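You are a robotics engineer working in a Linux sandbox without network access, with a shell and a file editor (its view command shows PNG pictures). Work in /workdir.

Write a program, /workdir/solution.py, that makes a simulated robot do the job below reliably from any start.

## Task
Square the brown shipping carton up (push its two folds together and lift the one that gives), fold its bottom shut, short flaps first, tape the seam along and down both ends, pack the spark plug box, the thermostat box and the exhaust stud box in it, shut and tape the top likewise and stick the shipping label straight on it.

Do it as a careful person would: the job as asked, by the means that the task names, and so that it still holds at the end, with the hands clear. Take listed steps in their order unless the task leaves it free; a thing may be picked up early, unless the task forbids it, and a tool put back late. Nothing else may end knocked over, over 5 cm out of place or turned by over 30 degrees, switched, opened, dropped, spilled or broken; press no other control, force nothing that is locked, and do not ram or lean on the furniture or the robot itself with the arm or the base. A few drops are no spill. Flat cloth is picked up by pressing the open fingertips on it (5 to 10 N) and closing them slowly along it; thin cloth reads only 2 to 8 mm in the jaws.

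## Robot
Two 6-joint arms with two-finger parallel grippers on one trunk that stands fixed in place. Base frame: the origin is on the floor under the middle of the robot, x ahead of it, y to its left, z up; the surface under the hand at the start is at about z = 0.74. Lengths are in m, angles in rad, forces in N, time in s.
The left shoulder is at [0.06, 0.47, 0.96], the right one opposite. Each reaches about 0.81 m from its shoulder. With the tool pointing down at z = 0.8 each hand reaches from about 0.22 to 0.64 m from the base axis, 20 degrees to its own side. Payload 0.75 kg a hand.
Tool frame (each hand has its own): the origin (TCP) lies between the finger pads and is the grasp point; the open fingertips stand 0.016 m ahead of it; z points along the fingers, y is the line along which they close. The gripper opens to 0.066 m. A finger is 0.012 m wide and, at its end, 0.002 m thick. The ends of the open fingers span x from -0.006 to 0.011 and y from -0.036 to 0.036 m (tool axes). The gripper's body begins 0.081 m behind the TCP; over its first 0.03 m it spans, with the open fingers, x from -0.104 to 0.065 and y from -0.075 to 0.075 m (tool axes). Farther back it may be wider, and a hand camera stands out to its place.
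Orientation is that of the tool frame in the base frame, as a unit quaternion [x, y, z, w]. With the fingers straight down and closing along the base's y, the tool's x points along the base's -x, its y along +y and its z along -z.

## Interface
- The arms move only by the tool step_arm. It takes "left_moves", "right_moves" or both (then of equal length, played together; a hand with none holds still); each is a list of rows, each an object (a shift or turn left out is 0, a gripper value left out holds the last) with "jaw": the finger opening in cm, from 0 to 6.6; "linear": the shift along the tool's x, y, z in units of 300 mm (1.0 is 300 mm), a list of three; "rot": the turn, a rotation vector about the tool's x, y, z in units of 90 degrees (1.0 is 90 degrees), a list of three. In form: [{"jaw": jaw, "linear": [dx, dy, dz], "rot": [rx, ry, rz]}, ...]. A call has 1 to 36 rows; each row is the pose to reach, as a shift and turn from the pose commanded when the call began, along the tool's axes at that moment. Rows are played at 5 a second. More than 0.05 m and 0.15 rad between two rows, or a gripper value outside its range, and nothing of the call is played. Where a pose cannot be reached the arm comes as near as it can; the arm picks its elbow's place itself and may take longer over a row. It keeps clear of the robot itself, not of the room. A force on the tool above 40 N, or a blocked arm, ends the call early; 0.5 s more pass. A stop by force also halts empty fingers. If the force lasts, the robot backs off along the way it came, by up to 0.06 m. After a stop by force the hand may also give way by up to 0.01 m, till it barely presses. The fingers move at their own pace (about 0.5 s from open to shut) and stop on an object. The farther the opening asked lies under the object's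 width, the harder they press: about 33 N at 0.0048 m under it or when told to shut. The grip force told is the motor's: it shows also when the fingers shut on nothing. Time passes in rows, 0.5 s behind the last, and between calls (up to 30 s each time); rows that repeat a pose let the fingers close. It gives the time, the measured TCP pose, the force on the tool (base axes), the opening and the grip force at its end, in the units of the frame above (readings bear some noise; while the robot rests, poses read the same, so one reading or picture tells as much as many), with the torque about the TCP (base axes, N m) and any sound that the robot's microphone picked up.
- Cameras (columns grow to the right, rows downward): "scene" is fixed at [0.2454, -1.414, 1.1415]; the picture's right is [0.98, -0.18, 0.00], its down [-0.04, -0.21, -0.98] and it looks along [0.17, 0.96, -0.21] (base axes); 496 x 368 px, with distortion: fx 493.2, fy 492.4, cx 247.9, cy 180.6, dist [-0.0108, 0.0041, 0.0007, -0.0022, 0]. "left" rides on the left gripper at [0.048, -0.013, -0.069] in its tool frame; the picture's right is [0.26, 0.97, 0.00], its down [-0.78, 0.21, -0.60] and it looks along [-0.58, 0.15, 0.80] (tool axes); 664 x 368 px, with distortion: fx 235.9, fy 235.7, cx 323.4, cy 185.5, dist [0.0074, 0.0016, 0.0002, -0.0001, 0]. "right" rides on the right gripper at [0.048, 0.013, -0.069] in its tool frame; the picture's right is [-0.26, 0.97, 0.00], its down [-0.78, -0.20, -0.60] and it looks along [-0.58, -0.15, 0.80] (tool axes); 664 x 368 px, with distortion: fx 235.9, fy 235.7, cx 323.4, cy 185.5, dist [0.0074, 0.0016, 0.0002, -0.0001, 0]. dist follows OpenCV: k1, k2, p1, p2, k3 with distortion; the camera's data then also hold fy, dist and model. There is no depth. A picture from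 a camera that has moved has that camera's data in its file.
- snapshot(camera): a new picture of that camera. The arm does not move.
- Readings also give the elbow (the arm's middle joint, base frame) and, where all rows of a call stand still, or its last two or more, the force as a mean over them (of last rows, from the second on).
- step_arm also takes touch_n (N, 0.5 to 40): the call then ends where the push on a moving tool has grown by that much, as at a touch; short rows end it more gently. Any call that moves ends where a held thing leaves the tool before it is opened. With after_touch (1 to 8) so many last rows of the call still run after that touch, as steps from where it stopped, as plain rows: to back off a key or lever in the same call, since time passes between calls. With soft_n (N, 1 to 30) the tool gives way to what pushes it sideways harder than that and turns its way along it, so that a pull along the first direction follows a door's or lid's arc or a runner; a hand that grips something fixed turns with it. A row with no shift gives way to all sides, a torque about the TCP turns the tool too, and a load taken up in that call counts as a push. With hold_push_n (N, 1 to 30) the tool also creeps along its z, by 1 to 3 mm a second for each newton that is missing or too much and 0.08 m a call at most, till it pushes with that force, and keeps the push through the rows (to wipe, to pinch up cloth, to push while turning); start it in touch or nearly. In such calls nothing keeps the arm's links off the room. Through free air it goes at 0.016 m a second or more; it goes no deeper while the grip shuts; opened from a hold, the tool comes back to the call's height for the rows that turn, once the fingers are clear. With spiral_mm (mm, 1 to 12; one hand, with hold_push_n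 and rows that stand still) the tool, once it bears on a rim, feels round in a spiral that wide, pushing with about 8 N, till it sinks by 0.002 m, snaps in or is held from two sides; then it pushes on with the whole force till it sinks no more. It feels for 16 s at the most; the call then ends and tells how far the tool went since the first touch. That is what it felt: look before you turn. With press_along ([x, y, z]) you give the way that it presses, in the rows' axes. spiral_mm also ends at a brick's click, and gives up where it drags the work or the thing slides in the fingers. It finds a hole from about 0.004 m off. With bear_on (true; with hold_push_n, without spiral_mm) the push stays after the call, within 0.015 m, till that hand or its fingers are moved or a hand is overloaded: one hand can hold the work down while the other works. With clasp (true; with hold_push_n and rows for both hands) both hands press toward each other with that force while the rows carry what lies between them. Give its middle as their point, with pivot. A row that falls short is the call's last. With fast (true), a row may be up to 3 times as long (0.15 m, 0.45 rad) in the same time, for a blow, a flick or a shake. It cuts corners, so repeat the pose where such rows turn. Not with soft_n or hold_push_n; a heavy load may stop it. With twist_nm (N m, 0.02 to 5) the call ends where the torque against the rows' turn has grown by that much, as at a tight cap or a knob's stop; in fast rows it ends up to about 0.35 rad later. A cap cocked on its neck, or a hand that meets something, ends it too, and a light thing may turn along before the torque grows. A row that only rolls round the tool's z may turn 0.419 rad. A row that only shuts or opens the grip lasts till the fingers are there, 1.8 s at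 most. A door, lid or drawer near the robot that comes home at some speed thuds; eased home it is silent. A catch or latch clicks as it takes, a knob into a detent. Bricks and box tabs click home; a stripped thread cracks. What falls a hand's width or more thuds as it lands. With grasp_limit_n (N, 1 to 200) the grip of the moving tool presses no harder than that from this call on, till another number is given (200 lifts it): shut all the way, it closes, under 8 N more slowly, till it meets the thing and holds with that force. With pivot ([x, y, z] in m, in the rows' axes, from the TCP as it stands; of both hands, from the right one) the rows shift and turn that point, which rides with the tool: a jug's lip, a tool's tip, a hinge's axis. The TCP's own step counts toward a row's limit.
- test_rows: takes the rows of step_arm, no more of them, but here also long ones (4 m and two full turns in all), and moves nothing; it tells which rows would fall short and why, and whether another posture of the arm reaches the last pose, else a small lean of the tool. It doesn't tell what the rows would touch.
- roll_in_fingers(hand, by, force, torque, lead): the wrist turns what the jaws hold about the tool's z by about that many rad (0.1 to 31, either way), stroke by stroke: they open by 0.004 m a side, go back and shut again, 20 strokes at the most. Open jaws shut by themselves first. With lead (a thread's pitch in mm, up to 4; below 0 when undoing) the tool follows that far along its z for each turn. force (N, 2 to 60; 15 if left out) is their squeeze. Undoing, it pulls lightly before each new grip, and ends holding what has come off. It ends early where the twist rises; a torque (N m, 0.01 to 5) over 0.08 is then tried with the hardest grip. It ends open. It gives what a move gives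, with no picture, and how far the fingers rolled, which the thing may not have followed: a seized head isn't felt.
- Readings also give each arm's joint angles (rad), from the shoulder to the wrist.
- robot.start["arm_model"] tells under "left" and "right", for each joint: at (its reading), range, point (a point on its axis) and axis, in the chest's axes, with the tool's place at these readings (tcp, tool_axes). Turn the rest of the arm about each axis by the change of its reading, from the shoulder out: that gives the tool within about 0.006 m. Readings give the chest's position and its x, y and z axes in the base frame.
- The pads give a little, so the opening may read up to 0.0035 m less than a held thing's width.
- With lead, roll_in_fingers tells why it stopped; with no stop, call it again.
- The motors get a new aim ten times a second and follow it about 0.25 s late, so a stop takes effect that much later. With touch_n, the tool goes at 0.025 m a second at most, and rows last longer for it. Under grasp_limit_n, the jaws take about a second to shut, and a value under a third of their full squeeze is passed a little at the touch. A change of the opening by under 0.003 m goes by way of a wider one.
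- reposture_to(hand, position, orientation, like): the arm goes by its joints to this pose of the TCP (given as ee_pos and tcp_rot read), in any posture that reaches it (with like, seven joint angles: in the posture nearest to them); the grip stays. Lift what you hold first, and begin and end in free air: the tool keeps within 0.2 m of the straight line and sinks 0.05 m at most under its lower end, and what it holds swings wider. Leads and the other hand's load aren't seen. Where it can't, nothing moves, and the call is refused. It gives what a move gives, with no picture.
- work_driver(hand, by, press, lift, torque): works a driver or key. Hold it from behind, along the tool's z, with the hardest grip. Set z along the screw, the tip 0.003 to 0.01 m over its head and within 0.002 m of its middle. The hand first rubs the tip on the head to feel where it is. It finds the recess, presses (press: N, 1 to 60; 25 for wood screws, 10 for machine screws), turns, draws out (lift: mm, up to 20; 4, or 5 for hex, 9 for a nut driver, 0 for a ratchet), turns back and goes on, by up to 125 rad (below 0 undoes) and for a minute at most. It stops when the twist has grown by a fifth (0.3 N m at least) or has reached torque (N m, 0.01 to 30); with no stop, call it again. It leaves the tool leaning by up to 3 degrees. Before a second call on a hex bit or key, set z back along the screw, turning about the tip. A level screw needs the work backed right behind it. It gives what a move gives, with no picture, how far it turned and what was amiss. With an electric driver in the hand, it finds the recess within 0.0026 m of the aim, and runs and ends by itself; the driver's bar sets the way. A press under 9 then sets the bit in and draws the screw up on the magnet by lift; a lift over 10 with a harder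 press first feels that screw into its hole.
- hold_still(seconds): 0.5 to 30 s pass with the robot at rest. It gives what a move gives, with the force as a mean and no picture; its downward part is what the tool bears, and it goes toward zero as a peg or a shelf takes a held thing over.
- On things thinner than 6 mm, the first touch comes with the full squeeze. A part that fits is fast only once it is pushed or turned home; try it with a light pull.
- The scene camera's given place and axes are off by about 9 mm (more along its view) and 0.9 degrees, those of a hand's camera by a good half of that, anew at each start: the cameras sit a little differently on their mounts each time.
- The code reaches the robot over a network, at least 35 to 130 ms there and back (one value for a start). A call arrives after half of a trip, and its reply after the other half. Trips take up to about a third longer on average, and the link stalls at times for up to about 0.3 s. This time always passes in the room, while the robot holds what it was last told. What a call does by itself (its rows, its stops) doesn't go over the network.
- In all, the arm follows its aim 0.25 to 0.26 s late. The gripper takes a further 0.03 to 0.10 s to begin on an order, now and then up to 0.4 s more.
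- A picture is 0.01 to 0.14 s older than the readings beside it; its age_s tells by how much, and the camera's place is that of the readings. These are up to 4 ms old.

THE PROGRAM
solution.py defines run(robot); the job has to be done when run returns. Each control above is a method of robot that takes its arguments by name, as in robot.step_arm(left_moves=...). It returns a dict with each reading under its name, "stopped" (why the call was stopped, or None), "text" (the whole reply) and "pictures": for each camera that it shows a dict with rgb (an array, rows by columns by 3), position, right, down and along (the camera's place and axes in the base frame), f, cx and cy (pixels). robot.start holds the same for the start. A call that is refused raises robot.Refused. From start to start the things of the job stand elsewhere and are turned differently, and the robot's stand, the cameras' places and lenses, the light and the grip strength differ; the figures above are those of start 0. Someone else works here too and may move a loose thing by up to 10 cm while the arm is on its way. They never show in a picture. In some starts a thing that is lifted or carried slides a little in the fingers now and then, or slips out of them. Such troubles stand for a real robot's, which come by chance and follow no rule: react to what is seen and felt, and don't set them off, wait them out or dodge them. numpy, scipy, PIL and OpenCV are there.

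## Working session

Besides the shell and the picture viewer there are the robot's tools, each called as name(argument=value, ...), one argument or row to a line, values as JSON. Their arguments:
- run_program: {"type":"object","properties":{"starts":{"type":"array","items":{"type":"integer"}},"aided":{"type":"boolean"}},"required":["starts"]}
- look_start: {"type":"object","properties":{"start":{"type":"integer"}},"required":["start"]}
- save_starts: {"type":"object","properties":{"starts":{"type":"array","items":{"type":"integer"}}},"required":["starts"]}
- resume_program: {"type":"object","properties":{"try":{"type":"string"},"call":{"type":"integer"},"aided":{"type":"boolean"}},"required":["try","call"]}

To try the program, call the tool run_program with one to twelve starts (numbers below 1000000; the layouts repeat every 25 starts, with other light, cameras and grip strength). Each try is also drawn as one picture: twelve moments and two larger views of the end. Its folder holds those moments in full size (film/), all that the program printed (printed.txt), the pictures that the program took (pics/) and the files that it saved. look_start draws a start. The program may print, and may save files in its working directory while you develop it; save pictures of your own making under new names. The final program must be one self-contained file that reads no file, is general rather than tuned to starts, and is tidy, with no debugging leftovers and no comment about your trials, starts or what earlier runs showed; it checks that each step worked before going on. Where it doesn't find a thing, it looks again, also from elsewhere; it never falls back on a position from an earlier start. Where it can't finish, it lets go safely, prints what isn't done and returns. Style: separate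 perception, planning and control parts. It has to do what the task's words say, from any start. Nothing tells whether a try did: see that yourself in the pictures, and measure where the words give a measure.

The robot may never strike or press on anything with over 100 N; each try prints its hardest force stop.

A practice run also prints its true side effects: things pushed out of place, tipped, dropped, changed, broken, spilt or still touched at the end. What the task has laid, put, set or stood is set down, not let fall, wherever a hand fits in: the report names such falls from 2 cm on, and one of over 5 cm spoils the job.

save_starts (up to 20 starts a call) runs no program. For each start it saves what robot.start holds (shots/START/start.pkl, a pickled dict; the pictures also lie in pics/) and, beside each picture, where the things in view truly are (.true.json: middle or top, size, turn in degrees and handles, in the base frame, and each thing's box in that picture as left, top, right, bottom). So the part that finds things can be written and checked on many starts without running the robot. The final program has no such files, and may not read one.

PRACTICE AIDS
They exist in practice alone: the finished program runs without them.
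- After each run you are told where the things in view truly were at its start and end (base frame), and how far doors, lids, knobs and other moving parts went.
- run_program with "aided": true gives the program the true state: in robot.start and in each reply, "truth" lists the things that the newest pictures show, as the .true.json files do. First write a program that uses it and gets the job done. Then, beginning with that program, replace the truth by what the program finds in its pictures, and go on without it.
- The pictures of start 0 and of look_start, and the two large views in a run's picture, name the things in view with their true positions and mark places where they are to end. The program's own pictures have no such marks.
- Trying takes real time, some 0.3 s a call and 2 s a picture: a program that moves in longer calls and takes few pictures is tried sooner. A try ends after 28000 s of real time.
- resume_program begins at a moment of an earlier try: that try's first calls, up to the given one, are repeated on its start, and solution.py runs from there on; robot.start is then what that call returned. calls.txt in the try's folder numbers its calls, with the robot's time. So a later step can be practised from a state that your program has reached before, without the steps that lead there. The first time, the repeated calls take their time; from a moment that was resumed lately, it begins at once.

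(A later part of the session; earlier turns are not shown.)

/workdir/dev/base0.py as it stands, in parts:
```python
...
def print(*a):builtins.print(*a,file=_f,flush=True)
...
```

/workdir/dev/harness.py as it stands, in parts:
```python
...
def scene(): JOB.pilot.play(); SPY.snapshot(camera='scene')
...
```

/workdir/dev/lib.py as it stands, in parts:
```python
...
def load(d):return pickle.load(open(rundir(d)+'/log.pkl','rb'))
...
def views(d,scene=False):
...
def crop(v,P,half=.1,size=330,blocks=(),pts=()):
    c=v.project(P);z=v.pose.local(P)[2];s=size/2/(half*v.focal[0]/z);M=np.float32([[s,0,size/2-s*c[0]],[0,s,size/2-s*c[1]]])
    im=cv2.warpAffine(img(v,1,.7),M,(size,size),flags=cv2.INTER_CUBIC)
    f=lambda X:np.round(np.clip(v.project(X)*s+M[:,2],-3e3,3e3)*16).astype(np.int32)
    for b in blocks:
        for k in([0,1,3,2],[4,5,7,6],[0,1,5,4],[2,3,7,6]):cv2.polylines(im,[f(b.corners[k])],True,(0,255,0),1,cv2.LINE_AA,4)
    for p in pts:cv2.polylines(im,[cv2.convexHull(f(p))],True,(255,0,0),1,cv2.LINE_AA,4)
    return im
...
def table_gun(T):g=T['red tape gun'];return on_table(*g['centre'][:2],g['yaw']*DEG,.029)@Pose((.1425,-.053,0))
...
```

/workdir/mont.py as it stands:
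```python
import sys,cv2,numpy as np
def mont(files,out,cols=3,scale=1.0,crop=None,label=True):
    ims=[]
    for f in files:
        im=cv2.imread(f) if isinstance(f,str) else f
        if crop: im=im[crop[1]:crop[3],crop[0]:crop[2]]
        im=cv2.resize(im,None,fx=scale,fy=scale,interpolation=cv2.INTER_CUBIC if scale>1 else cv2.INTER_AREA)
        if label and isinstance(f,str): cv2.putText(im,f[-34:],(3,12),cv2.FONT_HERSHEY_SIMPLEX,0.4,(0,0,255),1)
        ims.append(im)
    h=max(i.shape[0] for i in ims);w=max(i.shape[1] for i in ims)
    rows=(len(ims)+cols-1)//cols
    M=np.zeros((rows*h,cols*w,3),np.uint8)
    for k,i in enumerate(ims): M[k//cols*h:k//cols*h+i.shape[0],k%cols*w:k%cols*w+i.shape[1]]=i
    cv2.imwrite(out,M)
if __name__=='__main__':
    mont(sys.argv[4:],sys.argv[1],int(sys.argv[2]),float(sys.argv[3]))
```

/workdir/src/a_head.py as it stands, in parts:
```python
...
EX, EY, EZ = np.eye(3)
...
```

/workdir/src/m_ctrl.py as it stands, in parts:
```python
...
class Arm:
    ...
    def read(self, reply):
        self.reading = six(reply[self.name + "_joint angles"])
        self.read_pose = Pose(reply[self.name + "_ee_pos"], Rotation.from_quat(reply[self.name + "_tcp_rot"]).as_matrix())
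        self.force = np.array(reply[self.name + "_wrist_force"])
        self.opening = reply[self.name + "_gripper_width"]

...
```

```bash
cd /workdir; awk '/CHECKPOINT 4/{f=1} f' runs/049_start13/out.txt | cut -c1-190 | head -32; echo; awk '/CHECKPOINT 4/{f=1} f' runs/049_start0/out.txt | cut -c1-190 | head -30
```

```text
[178 313s] CHECKPOINT 4 312.6
[184 321s] clasped -0.002 (366,-3,866 -74) t0 sk90 fl 43,87,43,87 l lag -1,-3,-1 F -10,16,7 r lag -3,5,0 F -12,-13,6
[185 325s] borne (381,-173,868 -64) t1 sk90 fl 43,87,43,87 l lag 0,-2,4 F -6,18,7 r lag -3,5,-1 F -14,-5,2
[189 331s] carton (381,-173,866 -64) t0 sk90 fl 43,87,43,87 err 0,1,0.3 sk 0 fl 1,3,0,3 mm 0.037
[191 335s] gun err 0,3,0.6
[206 365s] held gun true -1,1,-1 seen 0,0,-4
[214 374s] holding (381,-172,866 -64) t0 sk90 fl 87,90,87,90 l lag -3,3,-16 F 0,-6,14 r lag 0,0,-4 F 6,1,-5
[216 378s] roll 103,-52,13 K -6,0,-1 true 125,-4,-51 read 115,-1,-53 lean 16,-1 F 6,2,-13 fl 89,89
[217 382s] roll 103,-3,13 K -6,0,-1 true 119,-2,1 read 111,0,-1 lean 15,0 F 2,2,-11 fl 90,90
[217 382s] heard (378,-166,866 -64) t0 sk89 fl 90,90,90,90 l lag -2,2,-14 F 0,-2,12 r lag -1,3,-2 F 3,-1,-11
[220 388s] roll 103,-52,13 K 4,1,0 true 126,-2,-53 read 123,0,-52 lean 17,0 F 12,-10,-8 fl 90,90
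[221 391s] roll 103,-3,13 K 2,1,-1 true 118,-2,2 read 114,0,0 lean 16,1 F 4,2,-9 fl 90,90
[221 391s] heard rip, rip (376,-161,866 -63) t0 sk89 fl 90,90,90,90 l lag -3,4,-22 F 0,0,14 r lag -2,4,-2 F 4,-2,-9
[222 393s] roll 109,14,15 K 12,1,-1 true 97,-4,11 read 105,-2,10 lean 15,0 F 5,-11,-10 fl 90,90
[223 394s] roll 102,21,15 K 12,1,-1 true 94,-4,19 read 102,-2,18 lean 16,0 F 4,-10,-12 fl 90,90
[224 395s] roll 88,16,15 K 12,1,-1 true 78,-4,14 read 88,-2,13 lean 16,0 F 6,-9,-9 fl 90,90
[225 397s] roll 83,-5,15 K 12,1,-1 true 74,3,8 read 85,6,7 lean 16,1 F -1,1,12 fl 90,90
[226 401s] roll 10,-6,15 K 12,1,-1 true 10,-4,8 read 20,4,7 lean 18,0 F 9,-6,4 fl 90,90
[232 412s] steady (376,-161,866 -63) t0 sk89 fl 90,90,90,90 l lag -4,3,-19 F 4,-3,12 r lag -2,0,-11 F -1,-5,6
[233 414s] roll -40,-6,28 K 12,1,-1 true -35,-2,8 read -32,4,3 lean 32,-1 F 10,-6,3 fl 90,90
[234 417s] roll -90,-6,50 K 12,1,-1 true -89,-8,7 read -84,-1,-3 lean 55,-2 F 18,-9,-1 fl 90,90
[235 420s] roll -115,-6,57 K 12,1,-1 true -129,-9,-14 read -118,-3,-17 lean 57,-2 F 22,-12,-5 fl 90,90
[236 423s] roll -131,2,60 K 12,1,-1 true -144,-5,-7 read -133,-2,-10 lean 60,-2 F 14,-7,-5 fl 90,90
[237 424s] roll -120,-6,63 K 12,1,-1 true -134,-8,-5 read -122,-2,-7 lean 62,-2 F -30,16,-5 fl 90,90
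[238 426s] roll -106,-12,65 K 12,1,-1 true -126,-8,-15 read -113,-2,-15 lean 62,-2 F -30,14,-5 fl 90,90
[239 429s] roll -115,-6,57 K 24,1,-1 true -142,-3,-3 read -116,3,-3 lean 56,-2 F -2,1,-11 fl 90,90
[240 432s] roll -131,2,60 K 24,1,-1 true -159,-5,-10 read -133,-1,-11 lean 59,-2 F 27,-12,-7 fl 90,90
[241 433s] !! stopped in row 3 (right hand) the force on the tool passed its limit at 40 N (the readings are from after the stop); the commanded pose is n
[241 433s] TROUBLE Blocked('stopped in row 3 (right hand): the force on the tool passed its limit at 40 N (th play:2081<move:2085<roll:2805<lay_tape:2778<tape_seam:2701
[244 437s] !! stopped in row 4 (right hand) the force on the tool passed its limit at 40 N (the readings are from after the stop); the commanded pose is n
[244 437s] TROUBLE Blocked('stopped in row 4 (right hand): the force on the tool passed its limit at 40 N (th play:2081<move:2085<travel:2089<go:2147<begin:2151<set_gun_down:2731<return_gun:
[246 440s] !! stopped in row 4 (right hand) the force on the tool passed its limit at 40 N (the readings are from after the stop); the commanded pose is n

[161 284s] CHECKPOINT 4 284.1
[169 294s] clasped -0.0038 (364,19,866 -76) t0 sk90 fl 42,86,43,86 l lag -1,-3,0 F -13,19,8 r lag -4,7,-2 F -13,-16,7
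[170 298s] borne (381,-171,868 -63) t1 sk90 fl 42,86,42,86 l lag 0,-2,4 F -6,20,7 r lag -4,7,-2 F -14,-7,2
[174 304s] carton (381,-171,866 -64) t0 sk90 fl 42,86,42,86 err 1,-1,-0.6 sk 0 fl -1,4,0,4 mm 0.028
[176 308s] gun err -4,-2,-0.6
[191 337s] held gun true 3,-2,-14 seen 2,0,-16
[197 344s] holding (380,-171,866 -64) t0 sk90 fl 78,89,78,89 l lag 0,4,-17 F 3,-5,12 r lag 0,-3,-4 F 3,0,-6
[199 348s] roll 103,-52,13 K -13,-2,-1 true 125,-1,-50 read 113,0,-50 lean 15,-1 F 6,-2,-13 fl 80,80
[200 350s] roll 103,-3,13 K -16,-2,-1 true 123,-3,-4 read 109,0,-4 lean 14,-1 F 4,2,-14 fl 80,80
[200 350s] heard (373,-158,866 -63) t0 sk90 fl 80,89,80,89 l lag 0,4,-14 F 0,-2,11 r lag -2,1,1 F 4,-2,-14
[205 358s] roll 103,-52,13 K -12,-2,-1 true 124,-3,-50 read 113,1,-51 lean 15,-1 F 6,-4,-13 fl 88,89
[206 361s] roll 103,-3,13 K -12,-2,-1 true 119,-2,2 read 108,2,1 lean 15,-1 F 3,3,-13 fl 89,89
[206 361s] heard (369,-148,866 -63) t0 sk88 fl 89,90,89,90 l lag 0,4,-14 F -2,1,10 r lag -2,1,-4 F 4,-1,-13
[209 367s] roll 103,-52,13 K -5,-2,-1 true 124,-5,-51 read 120,0,-52 lean 16,-2 F 10,-11,-10 fl 90,90
[210 370s] roll 103,-3,13 K -6,-2,-1 true 118,-3,2 read 112,2,1 lean 15,-1 F 4,1,-12 fl 90,90
[210 370s] heard rip (364,-139,866 -62) t0 sk88 fl 90,90,90,90 l lag -1,6,-22 F 1,-1,14 r lag -2,2,-4 F 3,-3,-12
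[211 372s] roll 109,14,15 K 6,-2,-1 true 103,-3,16 read 109,1,15 lean 16,-1 F 6,-12,-11 fl 90,90
[212 373s] roll 102,21,15 K 6,-2,-1 true 94,-4,22 read 102,1,22 lean 16,-1 F 6,-11,-11 fl 90,90
[213 375s] roll 88,16,15 K 6,-2,-1 true 78,-3,18 read 88,1,17 lean 15,-1 F 7,-11,-10 fl 90,90
[214 377s] roll 83,-5,15 K 6,-2,-1 true 77,-1,8 read 87,7,7 lean 16,-1 F -2,6,14 fl 90,90
[215 381s] roll 10,-6,15 K 6,-2,-1 true 8,0,8 read 16,6,7 lean 16,-1 F 9,-8,0 fl 90,90
[221 392s] steady (364,-139,866 -62) t0 sk88 fl 90,90,90,90 l lag -3,4,-20 F 7,-6,14 r lag -2,-1,-13 F -1,-6,2
[222 394s] roll -40,-6,28 K 6,-2,-1 true -40,1,8 read -33,5,7 lean 30,-2 F 10,-7,1 fl 90,90
[223 397s] roll -90,-6,50 K 6,-2,-1 true -88,1,8 read -83,2,4 lean 54,-2 F 23,-12,-2 fl 90,90
[223 397s] TROUBLE Failure('the right arm cannot reach [0.259 0.091 1.045]') reach:1980<<lambda>:1975<queue:2027<move:2084<roll:2805<lay_tape:2778<tape_seam:2701
[226 409s] !! heard snap
[227 415s] !! stopped in row 29 (right hand) the held thing left the tool; the commanded pose is now the measured one
[227 415s] TROUBLE Blocked('the right hand has lost its hold') play:2081<move:2085<travel:2089<go:2147<begin:2151<set_gun_down:2731<return_gun:2720<put_back:2428
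[231 421s] gun err -1,0,0.4
[242 443s] !! stopped in row 24 (right hand) the force on the tool changed by as much as was asked; the commanded pose now lies on the row's line, as far a
```

```bash
cd /workdir; grep -l "rip" runs/*/out.txt; grep -n "GUN" src/*.py | head -30; sed -n '/^GUN_HEIGHT/,/^def find_feeder/p' src/e_things.py | head -120
```

```text
runs/030_start14/out.txt
runs/031_start14/out.txt
runs/033_start14/out.txt
runs/034_start14/out.txt
runs/036_start14/out.txt
runs/040_start14/out.txt
runs/042_start14/out.txt
runs/046_start12/out.txt
runs/046_start13/out.txt
runs/046_start16/out.txt
runs/046_start17/out.txt
runs/046_start18/out.txt
runs/046_start20/out.txt
runs/046_start21/out.txt
runs/049_start0/out.txt
runs/049_start13/out.txt
runs/049_start15/out.txt
runs/049_start19/out.txt
src/e_things.py:13:GUN_HEIGHT = 0.029
src/e_things.py:14:GUN_RED = [Block(Pose((-0.2265, 0.0345, 0)), (0.133, 0.021, 0.032)).edges, cylinder(-0.1045, 0.0625, 0.038, 0.025),
src/e_things.py:16:GUN_TAPE = [cylinder(-0.1045, 0.0625, 0.0525, -0.024, 0.024),
src/e_things.py:18:GUN = Spheres([(0, 0, z, 0.015) for z in (-0.015, 0.015)], [(-0.03, 0.012, z, 0.022) for z in (-0.01, 0.01)],
src/e_things.py:162:    red, tape = [pose(part) for part in GUN_RED], [pose(part) for part in GUN_TAPE]
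src/e_things.py:174:        return on_table(*place, GUN_HEIGHT) @ Pose((0.17, -0.045, 0))
src/e_things.py:184:    regions = [view.covered(pose(part)) & ~view.robot_mask for part in GUN_RED[:2]]
src/e_things.py:191:    for colour, part in (("red", GUN_RED[0]), ("tape", GUN_TAPE[0])):
src/e_things.py:208:        for part in GUN_TAPE if gun else ():
src/f_world.py:17:        return self.furniture + ([GUN.at(self.gun)] if self.gun else [])
src/n_look.py:132:        world.gun = world.gun or on_table(*held.p[:2], held.yaw, GUN_HEIGHT)
src/p_job.py:346:        arm.load, self.world.gun = GUN.at(Taping.GRIP.inverse()), None
GUN_HEIGHT = 0.029
GUN_RED = [Block(Pose((-0.2265, 0.0345, 0)), (0.133, 0.021, 0.032)).edges, cylinder(-0.1045, 0.0625, 0.038, 0.025),
           Block(Pose((-0.172, 0.0345, -0.02)), (0.024, 0.021, 0.014)).corners, cylinder(-0.1045, 0.0625, 0.016, 0.029)[::3]]
GUN_TAPE = [cylinder(-0.1045, 0.0625, 0.0525, -0.024, 0.024),
            Block(Pose((-0.03, 0.026, 0), rot_z(-55 * DEG)), (0.075, 0.001, 0.048)).edges]
GUN = Spheres([(0, 0, z, 0.015) for z in (-0.015, 0.015)], [(-0.03, 0.012, z, 0.022) for z in (-0.01, 0.01)],
              np.insert(cylinder(-0.1045, 0.0625, 0.026, 0)[::4], 3, 0.034, axis=1),
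              [(x, 0.035, 0, 0.021) for x in np.arange(-0.28, -0.15, 0.028)])
# The angles at which the carton's short and long flaps come to rest in the course of the job.
FLAP_RESTS = np.array([(0, 0), (0, -53), (90, -53), (90, 0), (90, 42), (90, 90)]) * DEG


class Silhouette:
    """A thing's patch in one picture. A model, a list of convex sets of points, fits where it covers the patch's
    rim and shows nowhere on bare ground."""

    def __init__(self, view, mask, ground):
        self.view, self.camera, self.mask = view, view.pose, mask
        ground = ground | grown(ground, 9) & grown(mask, 9)
        self.astray = cv2.distanceTransform((ground & ~mask).astype(np.uint8), cv2.DIST_L2, 5).astype(float)
        rim = np.vstack(cv2.findContours(mask.astype(np.uint8), cv2.RETR_EXTERNAL, cv2.CHAIN_APPROX_NONE)[0])[:, 0]
        self.rim = rim[::max(2, len(rim) // 250)].astype(float)
        self.free = np.mean(view.shows(self.rim) & (sample(grown(view.robot_mask, 5), self.rim) == 0))

    def middle(self, height):
        return self.view.on_plane(self.rim, (TABLE + height) * EZ).mean(0)

    def misfit(self, parts):
        pixels = self.view.project(np.vstack(parts), self.camera)
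        uncovered = np.inf
        for part in np.split(pixels, np.cumsum([len(part) for part in parts[:-1]], dtype=int)):
            hull = part[cv2.convexHull(part.astype(np.float32), returnPoints=False)[:, 0]]
            normals = np.diff(hull, axis=0, append=hull[:1]) @ [[0, -1], [1, 0]]
            normals /= np.hypot(*normals.T)[:, None] + 1e-9
            uncovered = np.minimum(uncovered, (self.rim @ normals.T - (hull * normals).sum(1)).max(1))
        inside = np.clip(pixels, 0, self.view.size - 1)
        astray = map_coordinates(self.astray, inside.T[::-1], order=1) - np.abs(pixels - inside).sum(1)
        return np.maximum(np.concatenate([uncovered + 0.5, astray]), 0)


def fit_model(misfit, starts, spread, scales=(12, 4, 1.5)):
    """The parameters that fit best from any of the starts, and the share of points that are left far off."""
    fits = [(robust_fit(misfit, start, start, spread, scales[0]), start) for start in np.array(starts, float)]
    x, start = min(fits, key=lambda fit: np.log1p(misfit(fit[0]) ** 2 / 4).sum())
    for scale in scales[1:]:
        x = robust_fit(misfit, x, start, spread, scale)
    return x, np.mean(misfit(x) > 3.5)


def all_misfits(silhouettes, parts):
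    return np.concatenate([silhouette.misfit(parts) for silhouette in silhouettes])


def convex(mask):
    hull = cv2.convexHull(cv2.findNonZero(mask.astype(np.uint8)))
    return cv2.fillConvexPoly(np.zeros(mask.shape, np.uint8), hull, 1) > 0


def patch(view, mask, table, height, span, least):
    """The largest piece of a mask over the table, with the pieces within span of it; None if that is small."""
    count, labels, stats, middles = cv2.connectedComponentsWithStats(mask.astype(np.uint8))
    if count < 2:
        return None
    places = view.on_plane(middles[1:], (TABLE + height) * EZ)
    depth = view.pose.local(places)[:, 2]
    area = stats[1:, cv2.CC_STAT_AREA] * (depth / view.focal[0]) ** 2
    area *= (depth > 0) & (depth < 0.7) & (table.distance(places - height * EZ) < 0.02)
    near = (np.linalg.norm(places - places[area.argmax()], axis=1) < span) & (area > 0.03 * area.max())
    return np.isin(labels, 1 + np.flatnonzero(near)) if area[near].sum() > least else None


def pieces_at(mask, expected, least):
    """The pieces of a mask that overlap most with where a thing is expected; None if by fewer pixels than least."""
    labels = cv2.connectedComponents(mask.astype(np.uint8))[1]
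    overlap = np.bincount(labels[expected], minlength=2)[1:]
    return np.isin(labels, 1 + np.flatnonzero(overlap > 0.15 * overlap.max())) if overlap.max() > least else None


def convex_silhouettes(views, mask_of, table, height, span, least):
    """The best few silhouettes of a convex thing that agree on where it is, and that place."""
    masks = [(view, patch(view, mask_of(view), table, height, span, least)) for view in views]
    found = [Silhouette(view, convex(mask), view.table_mask) for view, mask in masks if mask is not None]
    found = [silhouette for silhouette in found if silhouette.free > 0.45]
    if not found:
        return [], None
    places = np.array([silhouette.middle(height) for silhouette in found])
    worth = np.array([s.free ** 4 / np.linalg.norm(s.camera.p - place) for s, place in zip(found, places)])
    agree = np.linalg.norm(places[:, None] - places, axis=2) < 0.05
    anchor = (agree @ worth + worth).argmax()
    return [found[i] for i in np.argsort(-worth) if agree[anchor, i]][:4], places[anchor, :2]


def find_table(views):
    """The table's top as a flat Block; its edges are where the brightness drops."""
    top = TopView(0, cell=0.005, y=(-1.05, 0.8))
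    light = top.votes(views, lambda view: view.light)
    x, y = top.points[:, 0, 0], top.points[0, :, 1]

    def edge(places, profile, allowed):
        return places[allowed][np.convolve(profile, [1, 1, 1, 0, -1, -1, -1], "same")[allowed].argmax()]
    front = edge(x, np.median(light[:, np.abs(y + 0.2) < 0.5], 1), x < 0.4)
    along = np.median(light[(x > front) & (x < 0.75)], 0)
    right, left = edge(y, along, (y > -1) & (y < -0.6)), edge(y, -along, (y > 0.15) & (y < 0.75))
    return Block(on_table(front + 0.33, (left + right) / 2, 0), (0.66, left - right, 0))


def find_goods(name, views, table, floor=0.0):
    """One of the small boxes as a Block, on whichever face it lies, or None."""
    colour, size = GOODS[name]
    silhouettes, middle = convex_silhouettes(views, lambda view: view.mask(colour), table, floor + 0.025, size[1], 0.0006)
    if not silhouettes:
        return None
    for lying in (size, size[[2, 1, 0]], size[[2, 0, 1]]):
        def block(place):
            return Block(on_table(*place, floor + lying[2] / 2), lying)
        place, off = fit_model(lambda place: all_misfits(silhouettes, [block(place).edges]),
                               [(*middle, yaw) for yaw in np.arange(4) * 45 * DEG], vec(0.03, 0.03, 1), (5, 1.5))
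        if off < 0.08:
            return block(place)
    return None
```

```bash
cd /workdir; ls runs | tr '\n' ' '; echo; ls runs/049_start19; python3 - <<'E'
import json,glob
j=json.load(open(glob.glob('/workdir/shots/0/pics/*scene.true.json')[0]))
for t in (j if isinstance(j,list) else next(v for v in j.values() if isinstance(v,list))):
    if 'gun' in t['name'] or 'label' in t['name']: print(t)
E
```

```text
003_start10 004_start16 004_start20 004_start7 005_start17 006_start14 007_start14 008_start14 009_start14 010_start14 011_start14 012_start14 013_start14 014_start14 015_start14 016_start14 017_start14 018_start14 019_start14 020_start14 021_start14 022_start14 023_start14 024_start14 025_start14 026_start14 027_start14 028_start14 029_start14 030_start14 031_start14 032_start14 033_start14 034_start14 035_start14 036_start14 037_start14 038_start14 039_start14 040_start14 041_start14 042_start14 043_start0 043_start1 043_start10 043_start11 043_start2 043_start3 043_start4 043_start5 043_start6 043_start7 043_start8 043_start9 044_start10 045_start22 046_start12 046_start13 046_start14 046_start15 046_start16 046_start17 046_start18 046_start19 046_start20 046_start21 046_start22 046_start23 047_start13 047_start15 047_start19 047_start2 048_start19 049_start0 049_start13 049_start15 049_start19 
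calls.txt
ck_0.pkl
ck_1.pkl
ck_2.pkl
ck_3.pkl
ck_4.pkl
film
film.png
log.pkl
out.txt
pics
printed.txt
solution.py
{'name': 'shipping label', 'centre': [0.582, -0.001, 0.815], 'size': [0.064, 0.1, 0.0], 'yaw': -63.0, 'tilt': 0, 'foot_top_z': [0.814, 0.816], 'box': [251, 183, 289, 192]}
{'name': 'label feeder', 'centre': [0.611, 0.014, 0.777], 'size': [0.12, 0.118, 0.075], 'yaw': -63.0, 'tilt': 0, 'foot_top_z': [0.74, 0.815], 'box': [253, 181, 305, 216]}
```

```bash
cd /workdir; for r in 046_start12 046_start13 046_start16 046_start17 046_start18 046_start20 046_start21; do echo == $r; grep -n -E "holding|roll (133|103|109|102)|rip|TAPE" runs/$r/out.txt | cut -c1-150 | head -14; done
```

```text
== 046_start12
36:[135 259s] TROUBLE stopped in row 5 (left hand): the held thing left the tool; the commanded pose is now the measured one play:1949<grip:1982<stand
== 046_start13
33:[113 198s] TROUBLE stopped in row 5 (left hand): the held thing left the tool; the commanded pose is now the measured one play:1949<grip:1982<stand
== 046_start16
33:[122 233s] TROUBLE stopped in row 5 (left hand): the held thing left the tool; the commanded pose is now the measured one play:1949<grip:1982<stand
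== 046_start17
33:[122 220s] TROUBLE stopped in row 5 (left hand): the held thing left the tool; the commanded pose is now the measured one play:1949<grip:1982<stand
== 046_start18
33:[115 201s] TROUBLE stopped in row 5 (left hand): the held thing left the tool; the commanded pose is now the measured one play:1949<grip:1982<stand
== 046_start20
36:[142 254s] TROUBLE stopped in row 5 (left hand): the held thing left the tool; the commanded pose is now the measured one play:1949<grip:1982<stand
== 046_start21
38:[139 263s] TROUBLE stopped in row 5 (left hand): the held thing left the tool; the commanded pose is now the measured one play:1949<grip:1982<stand
```

```bash
cd /workdir; cat > /tmp/a.py <<'E'
exec(open('/workdir/dev/lib.py').read())
L=load('049_start19')
print([(e['n'],list(e['r']['pictures'])) for e in L if e['r']['pictures'] and e['n']>185])
e=[e for e in L if e['n']==214][0]
print(e['r']['text'][:1500])
print([t for t in e['r']['truth'] if 'gun' in t['name'] or 'tape' in t['name']])
E
python3 /tmp/a.py; tail -30 runs/049_start19/printed.txt | cut -c1-300
```

```text
[(186, ['right']), (188, ['right']), (190, ['right']), (203, ['left']), (207, ['left']), (231, ['right']), (233, ['left']), (234, ['right']), (236, ['left']), (237, ['right']), (239, ['left']), (248, ['left']), (249, ['right']), (251, ['right']), (253, ['right']), (265, ['left']), (270, ['left']), (296, ['right']), (298, ['left']), (299, ['right']), (301, ['left']), (302, ['right']), (306, ['left']), (318, ['left']), (319, ['right']), (321, ['right']), (323, ['right']), (336, ['left']), (338, ['left']), (379, ['scene']), (380, ['left']), (381, ['right'])]
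time_s: 380.6
left_ee_pos: [0.3317, -0.1178, 0.9412]
left_tcp_rot: [0.501, 0.763, -0.198, 0.357]
left_wrist_force: [-1.0, 2.2, 9.4]
left_torque: [0.08, 0.1, 0.01]
left_gripper_width: 0.04
left_grasp_force: 0.5
left_joint angles: [1.152, 0.592, 0.0, 1.325, -0.124, 0.391, 0.082]
left_elbow: [0.1478, 0.2721, 1.176]
right_ee_pos: [0.4038, -0.2533, 1.103]
right_tcp_rot: [0.833, 0.276, 0.48, -0.003]
right_wrist_force: [5.0, -1.3, -11.9]
right_torque: [-0.05, -0.35, 0.19]
right_gripper_width: 0.022
right_grasp_force: 32.8
right_joint angles: [0.723, -0.36, 0.0, 2.101, -0.684, 0.541, -2.623]
right_elbow: [0.023, -0.5031, 1.2618]
left joints allow a turn about the tool's z of: [3.142, -2.967]
right joints allow a turn about the tool's z of: [5.585, -0.349]
chest position: [0.0003, 0.0, 0.96]
chest axes: [[1.0, 0.0, 0.0], [0.0, 1.0, 0.0001], [0.0, -0.0001, 1.0]]
[{'name': 'red tape gun', 'centre': [0.412, -0.282, 1.07], 'size': [0.307, 0.125, 0.058], 'yaw': -67.0, 'tilt': 89, 'foot_top_z': [0.905, 1.235], 'handles': [[0.395, -0.245, 1.156]]}]
5 Blocked('stopped in row 4 (right hand): the force on the tool passed its limit at 40 N (th
```

```bash
cd /workdir; for r in 030 031 033 034 036 040 042; do echo == $r; cut -c1-200 runs/${r}_start14/out.txt | head -14; done
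```

```text
== 030
[130 219s] repostured r tip [0.37 -0.505 0.833] err [-1.5 2.6 -5.4] F [10.8 -2.7 -8.8] w 0.0402
[136 226s] shut fresh c [-137 56 1] h [-230 41 1] 9.0 0 w 0.0218 F [5.2 -0.3 -3.7] dq [-3 2 1 -9 -2 3]
[137 229s] up fresh c [-136 56 -1] h [-230 39 3] 10.0 4 w 0.0218 F [0.8 -1.3 -12.1] dq [1 17 2 -25 7 17]
[138 233s] via fresh c [-138 53 -2] h [-231 36 3] -60.0 50 w 0.0218 F [2.4 2.4 -15.2] dq [-2 16 10 -12 7 17]
[141 240s] vertical fresh c [-134 48 -1] h [-227 31 3] -68.0 90 w 0.0218 F [-13.3 -7.4 -10.8] dq [4 16 9 6 -10 10]
[141 240s] cpu 0.1
[142 241s] CHECKPOINT gunpick2
[146 249s] held [0.386 -0.099 0.866] rv [-0 -0 -61] skew 87 [[78, 89, 78, 90], [1, 0, 1, 0]] l [3 -3 19] [3 -4 14] r [1 3 -12] [-7 -3 -7]
[146 249s]      roller [199.2 13.3 8.3] []
[151 254s] near [0.386 -0.099 0.866] rv [-0 -0 -61] skew 87 [[80, 89, 79, 90], [1, 0, 1, 0]] l [3 -3 19] [0 -0 12] r [-0 -0 -0] [4 0 -10]
[151 254s]      roller [145.7 -0.6 -50.4] []
[153 254s]  fresh c [-133 49 -1] h [-227 31 3] -49.0 92 w 0.0218 F [4.1 0.2 -9.8] dq [-0 -1 2 -1 0 -3]
[154 256s] (0.126, -0.05, 10) [0.386 -0.099 0.866] rv [-0 -0 -61] skew 87 [[80, 89, 80, 90], [1, 0, 1, 0]] l [2 -3 17] [0 0 12] r [0 -2 -3] [-10 -12 -6]
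[154 256s]      roller [128.7 -1.7 -53.4] []
== 031
[153 256s]    left over [0 -0 1]
[153 256s] held K [0 -0 -0] [-0 -0 -0] [90 90 90 90] roller est [201 14 8] true [204 38 2] lean [10 -4] Fr [0 -5 -4] dq [4 20 2 3 -8 10] 0.0218 Fl 9.0
[158 260s] near K [0 -0 -0] [-0 -0 -0] [90 90 90 90] roller est [153 0 -50] true [149 24 -56] lean [11 -1] Fr [1 4 -11] dq [-2 1 -0 -0 1 -17] 0.0218 Fl 9.0
[159 263s] (0.126, -0.055, 10) K [0 -0 -0] [-0 -0 -0] [90 90 90 90] roller est [127 -0 -58] true [130 1 -59] lean [11 0] Fr [-4 17 -3] dq [0 5 3 -13 0 12] 0.0218 Fl 9.0
[160 264s] (0.12, -0.055, 10) K [0 -0 -0] [-0 -0 -0] [90 90 90 90] roller est [122 1 -56] true [123 4 -56] lean [10 1] Fr [5 -14 -6] dq [-1 2 5 -31 3 26] 0.0218 Fl 9.0
[161 265s] (0.12, -0.045, 10) K [0 -0 -0] [-0 -0 -0] [90 90 90 90] roller est [122 -0 -49] true [123 1 -49] lean [11 0] Fr [2 2 -14] dq [2 8 2 -17 -3 11] 0.0218 Fl 9.0
[162 266s] (0.115, -0.045, 10) K [0 -0 -0] [-0 -0 -0] [90 90 90 90] roller est [122 1 -46] true [124 3 -46] lean [12 1] Fr [6 -14 -8] dq [-3 4 -0 -21 -6 -0] 0.0218 Fl 9.0
[163 267s] (0.115, -0.035, 10) K [0 -0 -0] [-0 -0 -0] [90 90 90 90] roller est [121 -1 -40] true [123 0 -41] lean [11 0] Fr [4 3 -12] dq [-1 8 5 -25 -4 5] 0.0218 Fl 10.0
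[164 268s] (0.11, -0.035, 10) K [0 -0 -0] [-0 -0 -0] [90 90 90 90] roller est [122 1 -38] true [124 2 -39] lean [12 0] Fr [8 -11 -7] dq [-9 4 7 -40 -2 13] 0.0218 Fl 9.0
[165 270s] (0.11, -0.025, 10) K [0 -0 -0] [-0 -0 0] [90 90 90 90] roller est [121 -1 -31] true [123 -0 -31] lean [12 -0] Fr [4 3 -15] dq [-4 10 6 -39 -7 12] 0.0218 Fl 8.0
[167 272s] (0.112, 0, 10) K [0 -0 -0] [-0 -0 0] [90 90 90 90] roller est [119 -0 -3] true [123 -1 -4] lean [12 -0] Fr [2 3 -13] dq [-6 5 4 -14 -1 -5] 0.0218 Fl 8.0
[168 274s] (0.11, 0.012, 10) K [0 -0 -0] [-0 -0 0] [90 90 90 90] roller est [111 -1 8] true [113 -1 8] lean [10 -0] Fr [0 3 -14] dq [3 5 4 -18 -3 22] 0.0218 Fl 8.0
[170 275s] (0.1, 0.008, 10) K [0 -0 -0] [-0 -0 0] [90 90 90 90] roller est [105 2 9] true [108 5 9] lean [11 2] Fr [1 0 4] dq [0 -3 8 -38 4 28] 0.0218 Fl 9.0
[171 277s] !! heard rip
== 033
[158 261s] ready K [-0 -1 0] [-0 0 0] true [137 -2 -60] lean [6 -1] Fr [-4 18 -3] dq [-4 -4 1 42 -7 -43] 0.0218 Fl 11.0
[159 263s] (0.115, -0.06, 6) K [-0 -1 0] [-0 0 0] true [124 1 -60] lean [7 0] Fr [4 -11 -4] dq [-7 -2 2 -25 -4 5] 0.0218 Fl 12.0
[160 265s] (0.115, -0.05, 6) K [-0 -1 0] [-0 0 0] true [123 -0 -52] lean [7 -0] Fr [3 3 -14] dq [-5 2 6 -38 -2 17] 0.0218 Fl 11.0
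[162 266s] (0.105, -0.05, 6) K [-0 -1 -0] [-0 0 0] true [125 0 -51] lean [10 -0] Fr [9 -13 -7] dq [-16 0 4 -17 -3 -30] 0.0218 Fl 11.0
[163 268s] !! heard rip
[163 268s] (0.105, -0.04, 6) K [-0 -1 -0] [-0 0 0] true [124 0 -43] lean [10 -0] Fr [5 2 -15] dq [-12 1 9 -39 -1 -1] 0.0218 Fl 12.0
[165 269s] !! heard rip
[165 269s] (0.095, -0.04, 6) K [-0 -1 -0] [-0 0 0] true [124 -2 -42] lean [12 -1] Fr [10 -15 -10] dq [-20 -2 7 -28 -1 -24] 0.0218 Fl 11.0
[166 270s] (0.095, -0.03, 6) K [-0 -1 -0] [-0 0 0] true [123 -0 -34] lean [11 -1] Fr [7 2 -16] dq [-15 3 7 -44 -5 -2] 0.0218 Fl 11.0
[168 271s] (0.085, -0.03, 6) K [-6 -0 -0] [0 0 1] true [123 -5 -33] lean [13 -1] Fr [11 -14 -9] dq [-21 -4 8 -18 -3 -38] 0.0222 Fl 11.0
[169 272s] (0.085, -0.02, 6) K [-6 -0 -0] [0 0 1] true [124 -2 -25] lean [13 -1] Fr [5 3 -16] dq [-17 0 13 -48 3 0] 0.0222 Fl 12.0
[171 274s] !! heard rip
[171 274s] (0.09, -0.005, 6) K [-7 0 -0] [-0 0 1] true [123 -4 -10] lean [12 -1] Fr [3 4 -15] dq [-11 1 11 -37 2 -5] 0.0222 Fl 10.0
[172 276s] (0.1, 0.008, 6) K [-7 0 -0] [-0 0 1] true [116 -5 6] lean [8 -1] Fr [2 3 -13] dq [-5 -4 10 -24 7 16] 0.0218 Fl 11.0
== 034
[158 261s] ready K [-0 -1 -0] [-0 -0 0] true [136 -3 -63] lean [6 -1] Fr [-2 18 -2] dq [0 -6 7 -15 -1 9] 0.0218 Fl 11.0
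[159 263s] (0.1, -0.062, 4) K [-0 -1 -0] [-0 -0 0] true [123 -1 -65] lean [8 -0] Fr [9 -12 -6] dq [-13 -2 5 -41 -12 -9] 0.0218 Fl 12.0
[160 266s] !! heard rip
[160 266s] (0.1, -0.03, 4) K [-0 -1 -0] [-0 -0 -0] true [125 -4 -38] lean [9 -1] Fr [4 3 -15] dq [-15 3 3 9 -11 -58] 0.0218 Fl 11.0
[161 268s] !! heard rip
[161 268s] (0.1, -0.003, 4) K [-0 -1 -0] [-0 -0 0] true [124 -5 -12] lean [9 -2] Fr [4 3 -16] dq [-15 5 7 -1 -9 -41] 0.0218 Fl 11.0
[162 270s] (0.105, 0.012, 6) K [-0 -1 -0] [-0 -0 0] true [107 -3 9] lean [6 -1] Fr [1 2 -14] dq [-3 -3 6 10 -0 -10] 0.0218 Fl 11.0
[163 271s] (0.1, 0.018, 6) K [-0 -1 -0] [-0 -0 0] true [103 -2 15] lean [7 -0] Fr [4 -4 -13] dq [-1 -4 6 6 -3 -1] 0.0218 Fl 11.0
[164 273s] (0.088, 0.016, 8) K [-0 -1 -0] [-0 -0 0] true [89 -1 12] lean [8 -0] Fr [6 -12 -11] dq [-6 -3 10 19 10 -12] 0.0218 Fl 11.0
[166 275s] !! heard rip
[166 275s] (0.085, -0.005, 10) K [-0 -1 -0] [-0 -0 0] true [85 3 9] lean [10 1] Fr [0 0 13] dq [-5 -20 -9 3 7 -12] 0.0218 Fl 11.0
[167 278s] !! heard rip, rip
[167 278s] (0.04, -0.006, 10) K [-0 -1 -0] [-0 -0 0] true [46 5 9] lean [11 1] Fr [8 -9 2] dq [-12 -20 -11 9 8 -37] 0.0218 Fl 12.0
[168 278s] cpu 0.1
== 036
[216 343s] !! stopped in row 13 (right hand) the force on the tool passed its limit at 40 N (the readings are from after the stop); the commanded pose is now the measured one
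[216 343s] Traceback (most recent call last):
  File "solution.py", line 1112, in run
    (getattr(JOB, name) if hasattr(JOB, name) else lambda: globals()[name](JOB))()
  File "solution.py", line 1112, in <lambda>
    (getattr(JOB, name) if hasattr(JOB, name) else lambda: globals()[name](JOB))()
  File "solution.py", line 1171, in gunback
    c.move({R:P+.001*EZ},CREEP);st('down',R);c.grip({R:.04});c.move({R:P-.05*P.R[:,2]},SLOW);R.load=Spheres()
  File "solution.py", line 998, in move
    self.play(**options)
  File "solution.py", line 994, in play
    raise Blocked(trouble)
<run_path>.Blocked: stopped in row 13 (right hand): the force on the tool passed its limit at 40 N (the readings are from after the stop); the commanded pose is now the measured one

== 040
[300 477s] spark plug box w 0.0476 10.0 [0 0 0]
[309 491s] down [0.357 0.012 0.793] rv [0 0 -89] skew 93 [-55, 0, -51, 0] l [-0 1 1] [-2 3 4] r [-2 -3 0] [4 4 -3]
[312 495s] out [0.358 0.011 0.793] rv [0 0 -89] skew 93 [-55, 0, -51, 0] l [0 -0 2] [-1 3 -8] r [-2 -3 1] [3 4 -2]
[312 495s] [0.0007 -0.0361 -0.0258] -179.0
[318 506s] exhaust stud box w 0.0445 10.0 [0 0 -0]
[330 520s] down [0.358 0.011 0.793] rv [0 -0 -89] skew 93 [-55, 0, -51, 0] l [1 2 -1] [4 -7 5] r [-2 -3 3] [2 1 -1]
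[333 524s] out [0.358 0.011 0.793] rv [0 0 -89] skew 93 [-55, 0, -51, 0] l [0 -1 3] [-2 2 -9] r [-2 -3 3] [0 1 -2]
[333 524s] [-0.0423 0.0286 -0.0308] -88.0
[340 534s] thermostat box w 0.0554 10.0 [0 -0 0]
[347 545s] down [0.358 0.011 0.793] rv [0 0 -89] skew 93 [-55, 0, -51, 0] l [0 -0 -0] [1 -2 3] r [-2 -3 4] [1 1 -0]
[350 548s] out [0.358 0.011 0.793] rv [-0 -0 -89] skew 93 [-55, 0, -51, 0] l [-1 -1 -3] [-2 4 -7] r [-2 -3 4] [1 0 -1]
[350 548s] [0.0185 0.0296 -0.0267] -89.0
[351 548s] cpu 2.0
[352 549s] CHECKPOINT pack
== 042
[396 618s] clasped [0.363 0.01 0.792] rv [0 0 -74] skew 90 [38, 86, 40, 86] l [-0 4 -0] [-15 18 12] r [2 -5 -1] [-13 -16 9]
[398 622s] moved [0.361 -0.17 0.793] rv [-0 -0 -59] skew 90 [38, 86, 40, 86] l [-1 4 -2] [-9 20 8] r [2 -7 -4] [-14 -5 3]
[399 624s] free [0.361 -0.171 0.792] rv [0 -0 -59] skew 90 [38, 86, 40, 86] l [-0 4 -4] [7 -12 -10] r [-1 -1 -2] [-18 -1 5]
[399 624s] cpu 0.7
[399 624s] CHECKPOINT toB
[420 654s] near K [1 -0 -0] true [157 10 -54] lean [16 3] Fr [-4 2 -10]
[420 654s] cpu 0.5
[421 655s] CHECKPOINT gunpick
[432 669s]    left over [1 0 1]
[432 669s] held K [0 -0 -0] true [156 15 -48] lean [16 4] Fr [-1 7 -7]
[435 673s] ready K [0 -0 -0] true [132 0 -65] lean [16 0] Fr [-2 2 -7]
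[436 675s] (0.1, -0.056, 13) K [-2 1 -0] true [123 -4 -57] lean [16 0] Fr [7 3 -11]
[437 681s] !! heard rip, rip, rip
[437 681s] (0.1, -0.003, 13) K [-2 1 -0] true [119 -2 1] lean [17 1] Fr [6 2 -10]
```

```bash
cd /workdir; cat > /tmp/a.py <<'E'
exec(open('/workdir/dev/lib.py').read())
V=views('049_start19',True)
ims=[]
for v in V:
    if v.n in(188,190,203,207,379,380):
        g=v.T['red tape gun']
        if v.n in (188,190):
            G=table_gun(v.T);ims.append(crop(v,G((-.03,.02,0)),.09,480))
        else:
            ims.append(crop(v,np.array(g['centre'])-(.1*EZ if v.n<300 else 0),.13 if v.n<300 else .2,480))
cv2.imwrite('/workdir/v/a.png',np.vstack([np.hstack(ims[:3]),np.hstack(ims[3:])]))
E
python3 /tmp/a.py
```

```text
(no output)
```

View /workdir/v/a.png

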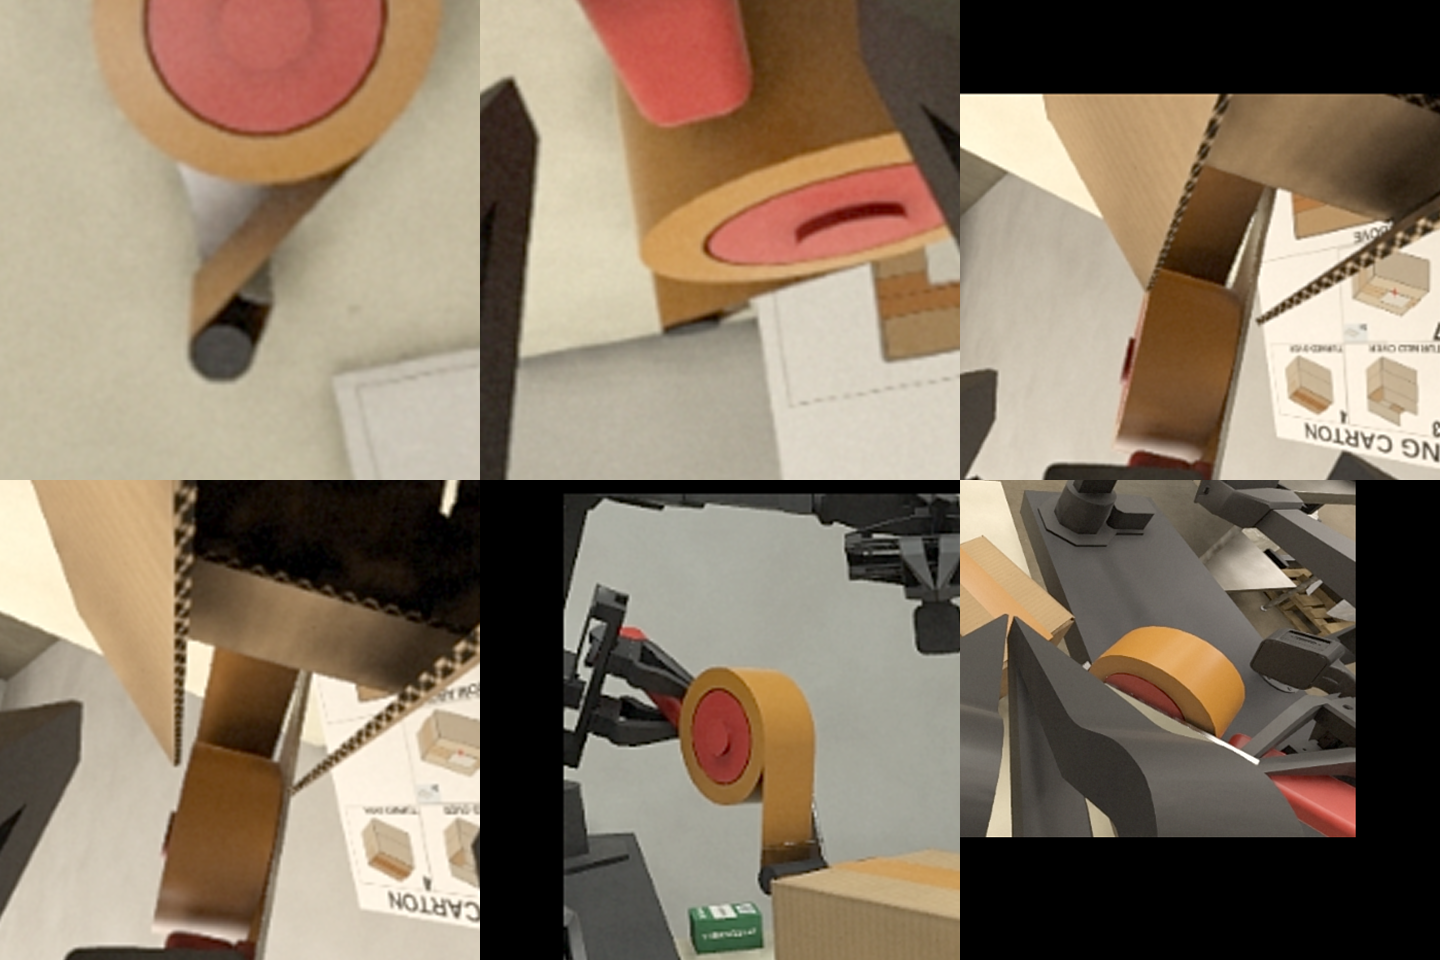

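```bash
cd /workdir; grep -n -B12 -A14 "left over" runs/042_start14/solution.py | cut -c1-260 | head -70; cut -c1-170 runs/042_start14/out.txt | sed -n 9,60p
```

```text
1221-    J=JOB;c=J.control
1222-    for a,j in (jaws or {}).items():a.jaw=j
1223-    for stage in plan_routes(J.arms,{a:g if isinstance(g,np.ndarray) else a.ready_for(g if isinstance(g,list) else [g]) for a,g in goals.items()},obstacles(J)):
1224-        c.travel(stage,speed,within=within)
1225-BIAS={}
1226-def push(paths,n=1,speed=SLOW):
1227-    c=JOB.control;B={a:BIAS.get(a,np.zeros(3)) for a in paths}
1228-    c.move({a:(lambda s,a=a:paths[a](s)+B[a]*(1 if n else 1-s)) for a in paths},speed)
1229-    for a in paths:BIAS[a]=B[a]*(n>0)
1230-    for k in range(n):
1231-        for a in paths:BIAS[a]=np.clip(BIAS[a]+paths[a](1).p-a.pose.p,-.025,.025)
1232-        c.move({a:paths[a](1)+BIAS[a] for a in paths},CREEP)
1233:    if n:note('   left over',*[((a.pose.p-paths[a](1).p)*1e3).round() for a in paths])
1234-def gunback(J):
1235-    c=J.control;L,R=J.arms;L.load=Spheres();R.load=GUN.at(GRIP.inverse());K_(J)
1236-    if not hasattr(J,'goods'):J.goods={n:true_box(n) for n in GOODS}
1237-    P=J.G@GRIP
1238-    go({L:rest_pose(L.chain),R:R.reach(P+.07*EZ,-1)},BRISK);c.move({R:P+.045*EZ},CREEP);st('over',R)
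1239-    try:c.move({R:P+.001*EZ},.012,touch_n=15)
1240-    except Blocked:pass
1241-    st('down',R);c.grip({R:.04});c.move({R:R.aim-.05*P.R[:,2]},SLOW);R.load=Spheres()
1242-    go({R:rest_pose(R.chain)});c.look(R);note(SPY.T['red tape gun'])
1243-def others(J,name):return [o for o in obstacles(J) if o is not J.goods.get(name)]
1244-def pick(J,name,g):
1245-    c=J.control;a=g.arm;P=g.pose
1246-    go({a:[P+HOVER*EZ,P]},jaws={a:.066},within=.002);c.look(a);c.travel({a:P},SLOW,within=.0015);c.grip({a:0});note(name,'w',a.opening,g.tilt/DEG,rot_vector(g.box.pose.R.T@g.pose.R@g.hold.R.T)/DEG)
1247-    c.move({a:P+HOVER*EZ});del J.goods[name];a.load=Spheres([(0,y,0,.03) for y in(-.02,.02)]).at(g.hold.inverse())
[432 669s]    left over [1 0 1]
[432 669s] held K [0 -0 -0] true [156 15 -48] lean [16 4] Fr [-1 7 -7]
[435 673s] ready K [0 -0 -0] true [132 0 -65] lean [16 0] Fr [-2 2 -7]
[436 675s] (0.1, -0.056, 13) K [-2 1 -0] true [123 -4 -57] lean [16 0] Fr [7 3 -11]
[437 681s] !! heard rip, rip, rip
[437 681s] (0.1, -0.003, 13) K [-2 1 -0] true [119 -2 1] lean [17 1] Fr [6 2 -10]
[438 682s] (0.105, 0.012, 15) K [-2 1 -0] true [108 -2 11] lean [15 1] Fr [2 3 -14]
[439 683s] (0.1, 0.018, 15) K [-2 1 -0] true [106 -3 17] lean [16 1] Fr [1 3 -14]
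[440 685s] (0.09, 0.014, 15) K [-2 1 -0] true [95 -7 10] lean [16 -0] Fr [2 1 3]
[441 687s] (0.085, -0.005, 15) K [-2 1 -0] true [91 -0 8] lean [16 1] Fr [-1 1 15]
[442 691s] !! heard rip, rip
[442 691s] (0.01, -0.006, 15) K [-2 1 -0] true [22 0 8] lean [17 0] Fr [9 -10 7]
[451 703s]    left over [1 -1 4]
[451 703s] side K [-3 1 -0] true [20 0 8] lean [17 -0] Fr [5 -5 5]
[453 706s] !! heard rip, rip
[453 706s] (-0.04, -0.006, 28) K [-3 1 -0] true [-26 2 9] lean [31 -0] Fr [11 -8 4]
[454 708s] !! heard rip, rip
[454 708s] (-0.09, -0.006, 50) K [-3 1 -0] true [-77 -4 9] lean [55 -1] Fr [16 -9 2]
[455 708s] cpu 0.5
[456 710s] CHECKPOINT tapeA
[457 712s] !! heard rip
[457 712s] (-0.115, -0.006, 57) K [-3 1 -0] true [-103 -5 8] lean [62 -2] Fr [19 -10 2]
[458 714s] (-0.126, 0, 60) K [-3 1 -0] true [-127 -7 -8] lean [59 -2] Fr [23 -11 -3]
[459 716s] !! heard rip
[459 716s] (-0.116, -0.006, 63) K [-3 1 -0] true [-126 -7 -19] lean [60 -1] Fr [-8 3 1]
[460 718s] !! heard rip
[460 718s] (-0.106, -0.012, 65) K [-2 1 -0] true [-126 -10 -34] lean [58 -1] Fr [-10 1 1]
[461 719s] !! heard rip
[461 719s] (-0.106, -0.024, 66) K [-2 1 -0] true [-127 -10 -45] lean [59 -2] Fr [11 -9 0]
[462 720s] !! heard snap, rip
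[462 720s] (-0.106, -0.036, 66) K [-2 1 -0] true [-127 -10 -58] lean [59 -2] Fr [-9 1 2]
[464 722s] !! heard rip
[464 722s] (-0.106, -0.048, 66) K [-2 1 -1] true [-125 -10 -69] lean [59 -2] Fr [-7 1 1]
[465 722s] cpu 0.1
[466 723s] CHECKPOINT tapeB
[467 726s] (-0.106, -0.05, 58) K [-2 1 -1] true [-127 -4 -54] lean [51 -1] Fr [-22 10 -11]
[468 728s] !! heard snap
[468 728s] (-0.106, -0.052, 50) K [-2 1 -1] true [-128 -6 -56] lean [43 -1] Fr [-23 13 -10]
[469 731s] (-0.106, -0.055, 42) K [-2 1 -1] true [-131 -4 -56] lean [35 -1] Fr [-20 9 -8]
[470 734s] (-0.16, -0.06, 42) K [-2 1 -1] true [-175 -5 -74] lean [36 -2] Fr [20 -10 -2]
[470 734s] cpu 0.1
[470 734s] CHECKPOINT tapeC
[475 754s] over r tip [0.382 -0.508 0.791] err [-1.4 -1.3 -0.5] F [0.4 0.7 3.8] w 0.0218
[476 761s] down r tip [0.387 -0.509 0.75 ] err [3.5 -2.2 2.8] F [-5.7 0.4 7.9] w 0.0218
[482 769s] {'name': 'red tape gun', 'centre': [0.414, -0.484, 0.769], 'size': [0.307, 0.125, 0.058], 'yaw': 10.0, 'tilt': 0, 'foot_top_z': [0.74, 0.798], 'handles': [[0.3
[485 773s] cpu 0.6
[486 774s] CHECKPOINT ends
[486 774s] {'name': 'shipping label', 'centre': [0.55, 0.197, 0.815], 'size': [0.064, 0.1, 0.0], 'yaw': -88.0, 'tilt': 0, 'foot_top_z': [0.814, 0.816], 'n': 486}
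[496 784s] 0.0004
[498 784s] {'name': 'shipping label', 'centre': [0.55, 0.197, 0.818], 'size': [0.064, 0.1, 0.0], 'yaw': -88.0, 'tilt': 0, 'foot_top_z': [0.815, 0.822], 'n': 498}
[503 793s] cpu 0.3
[504 794s] CHECKPOINT label1
```

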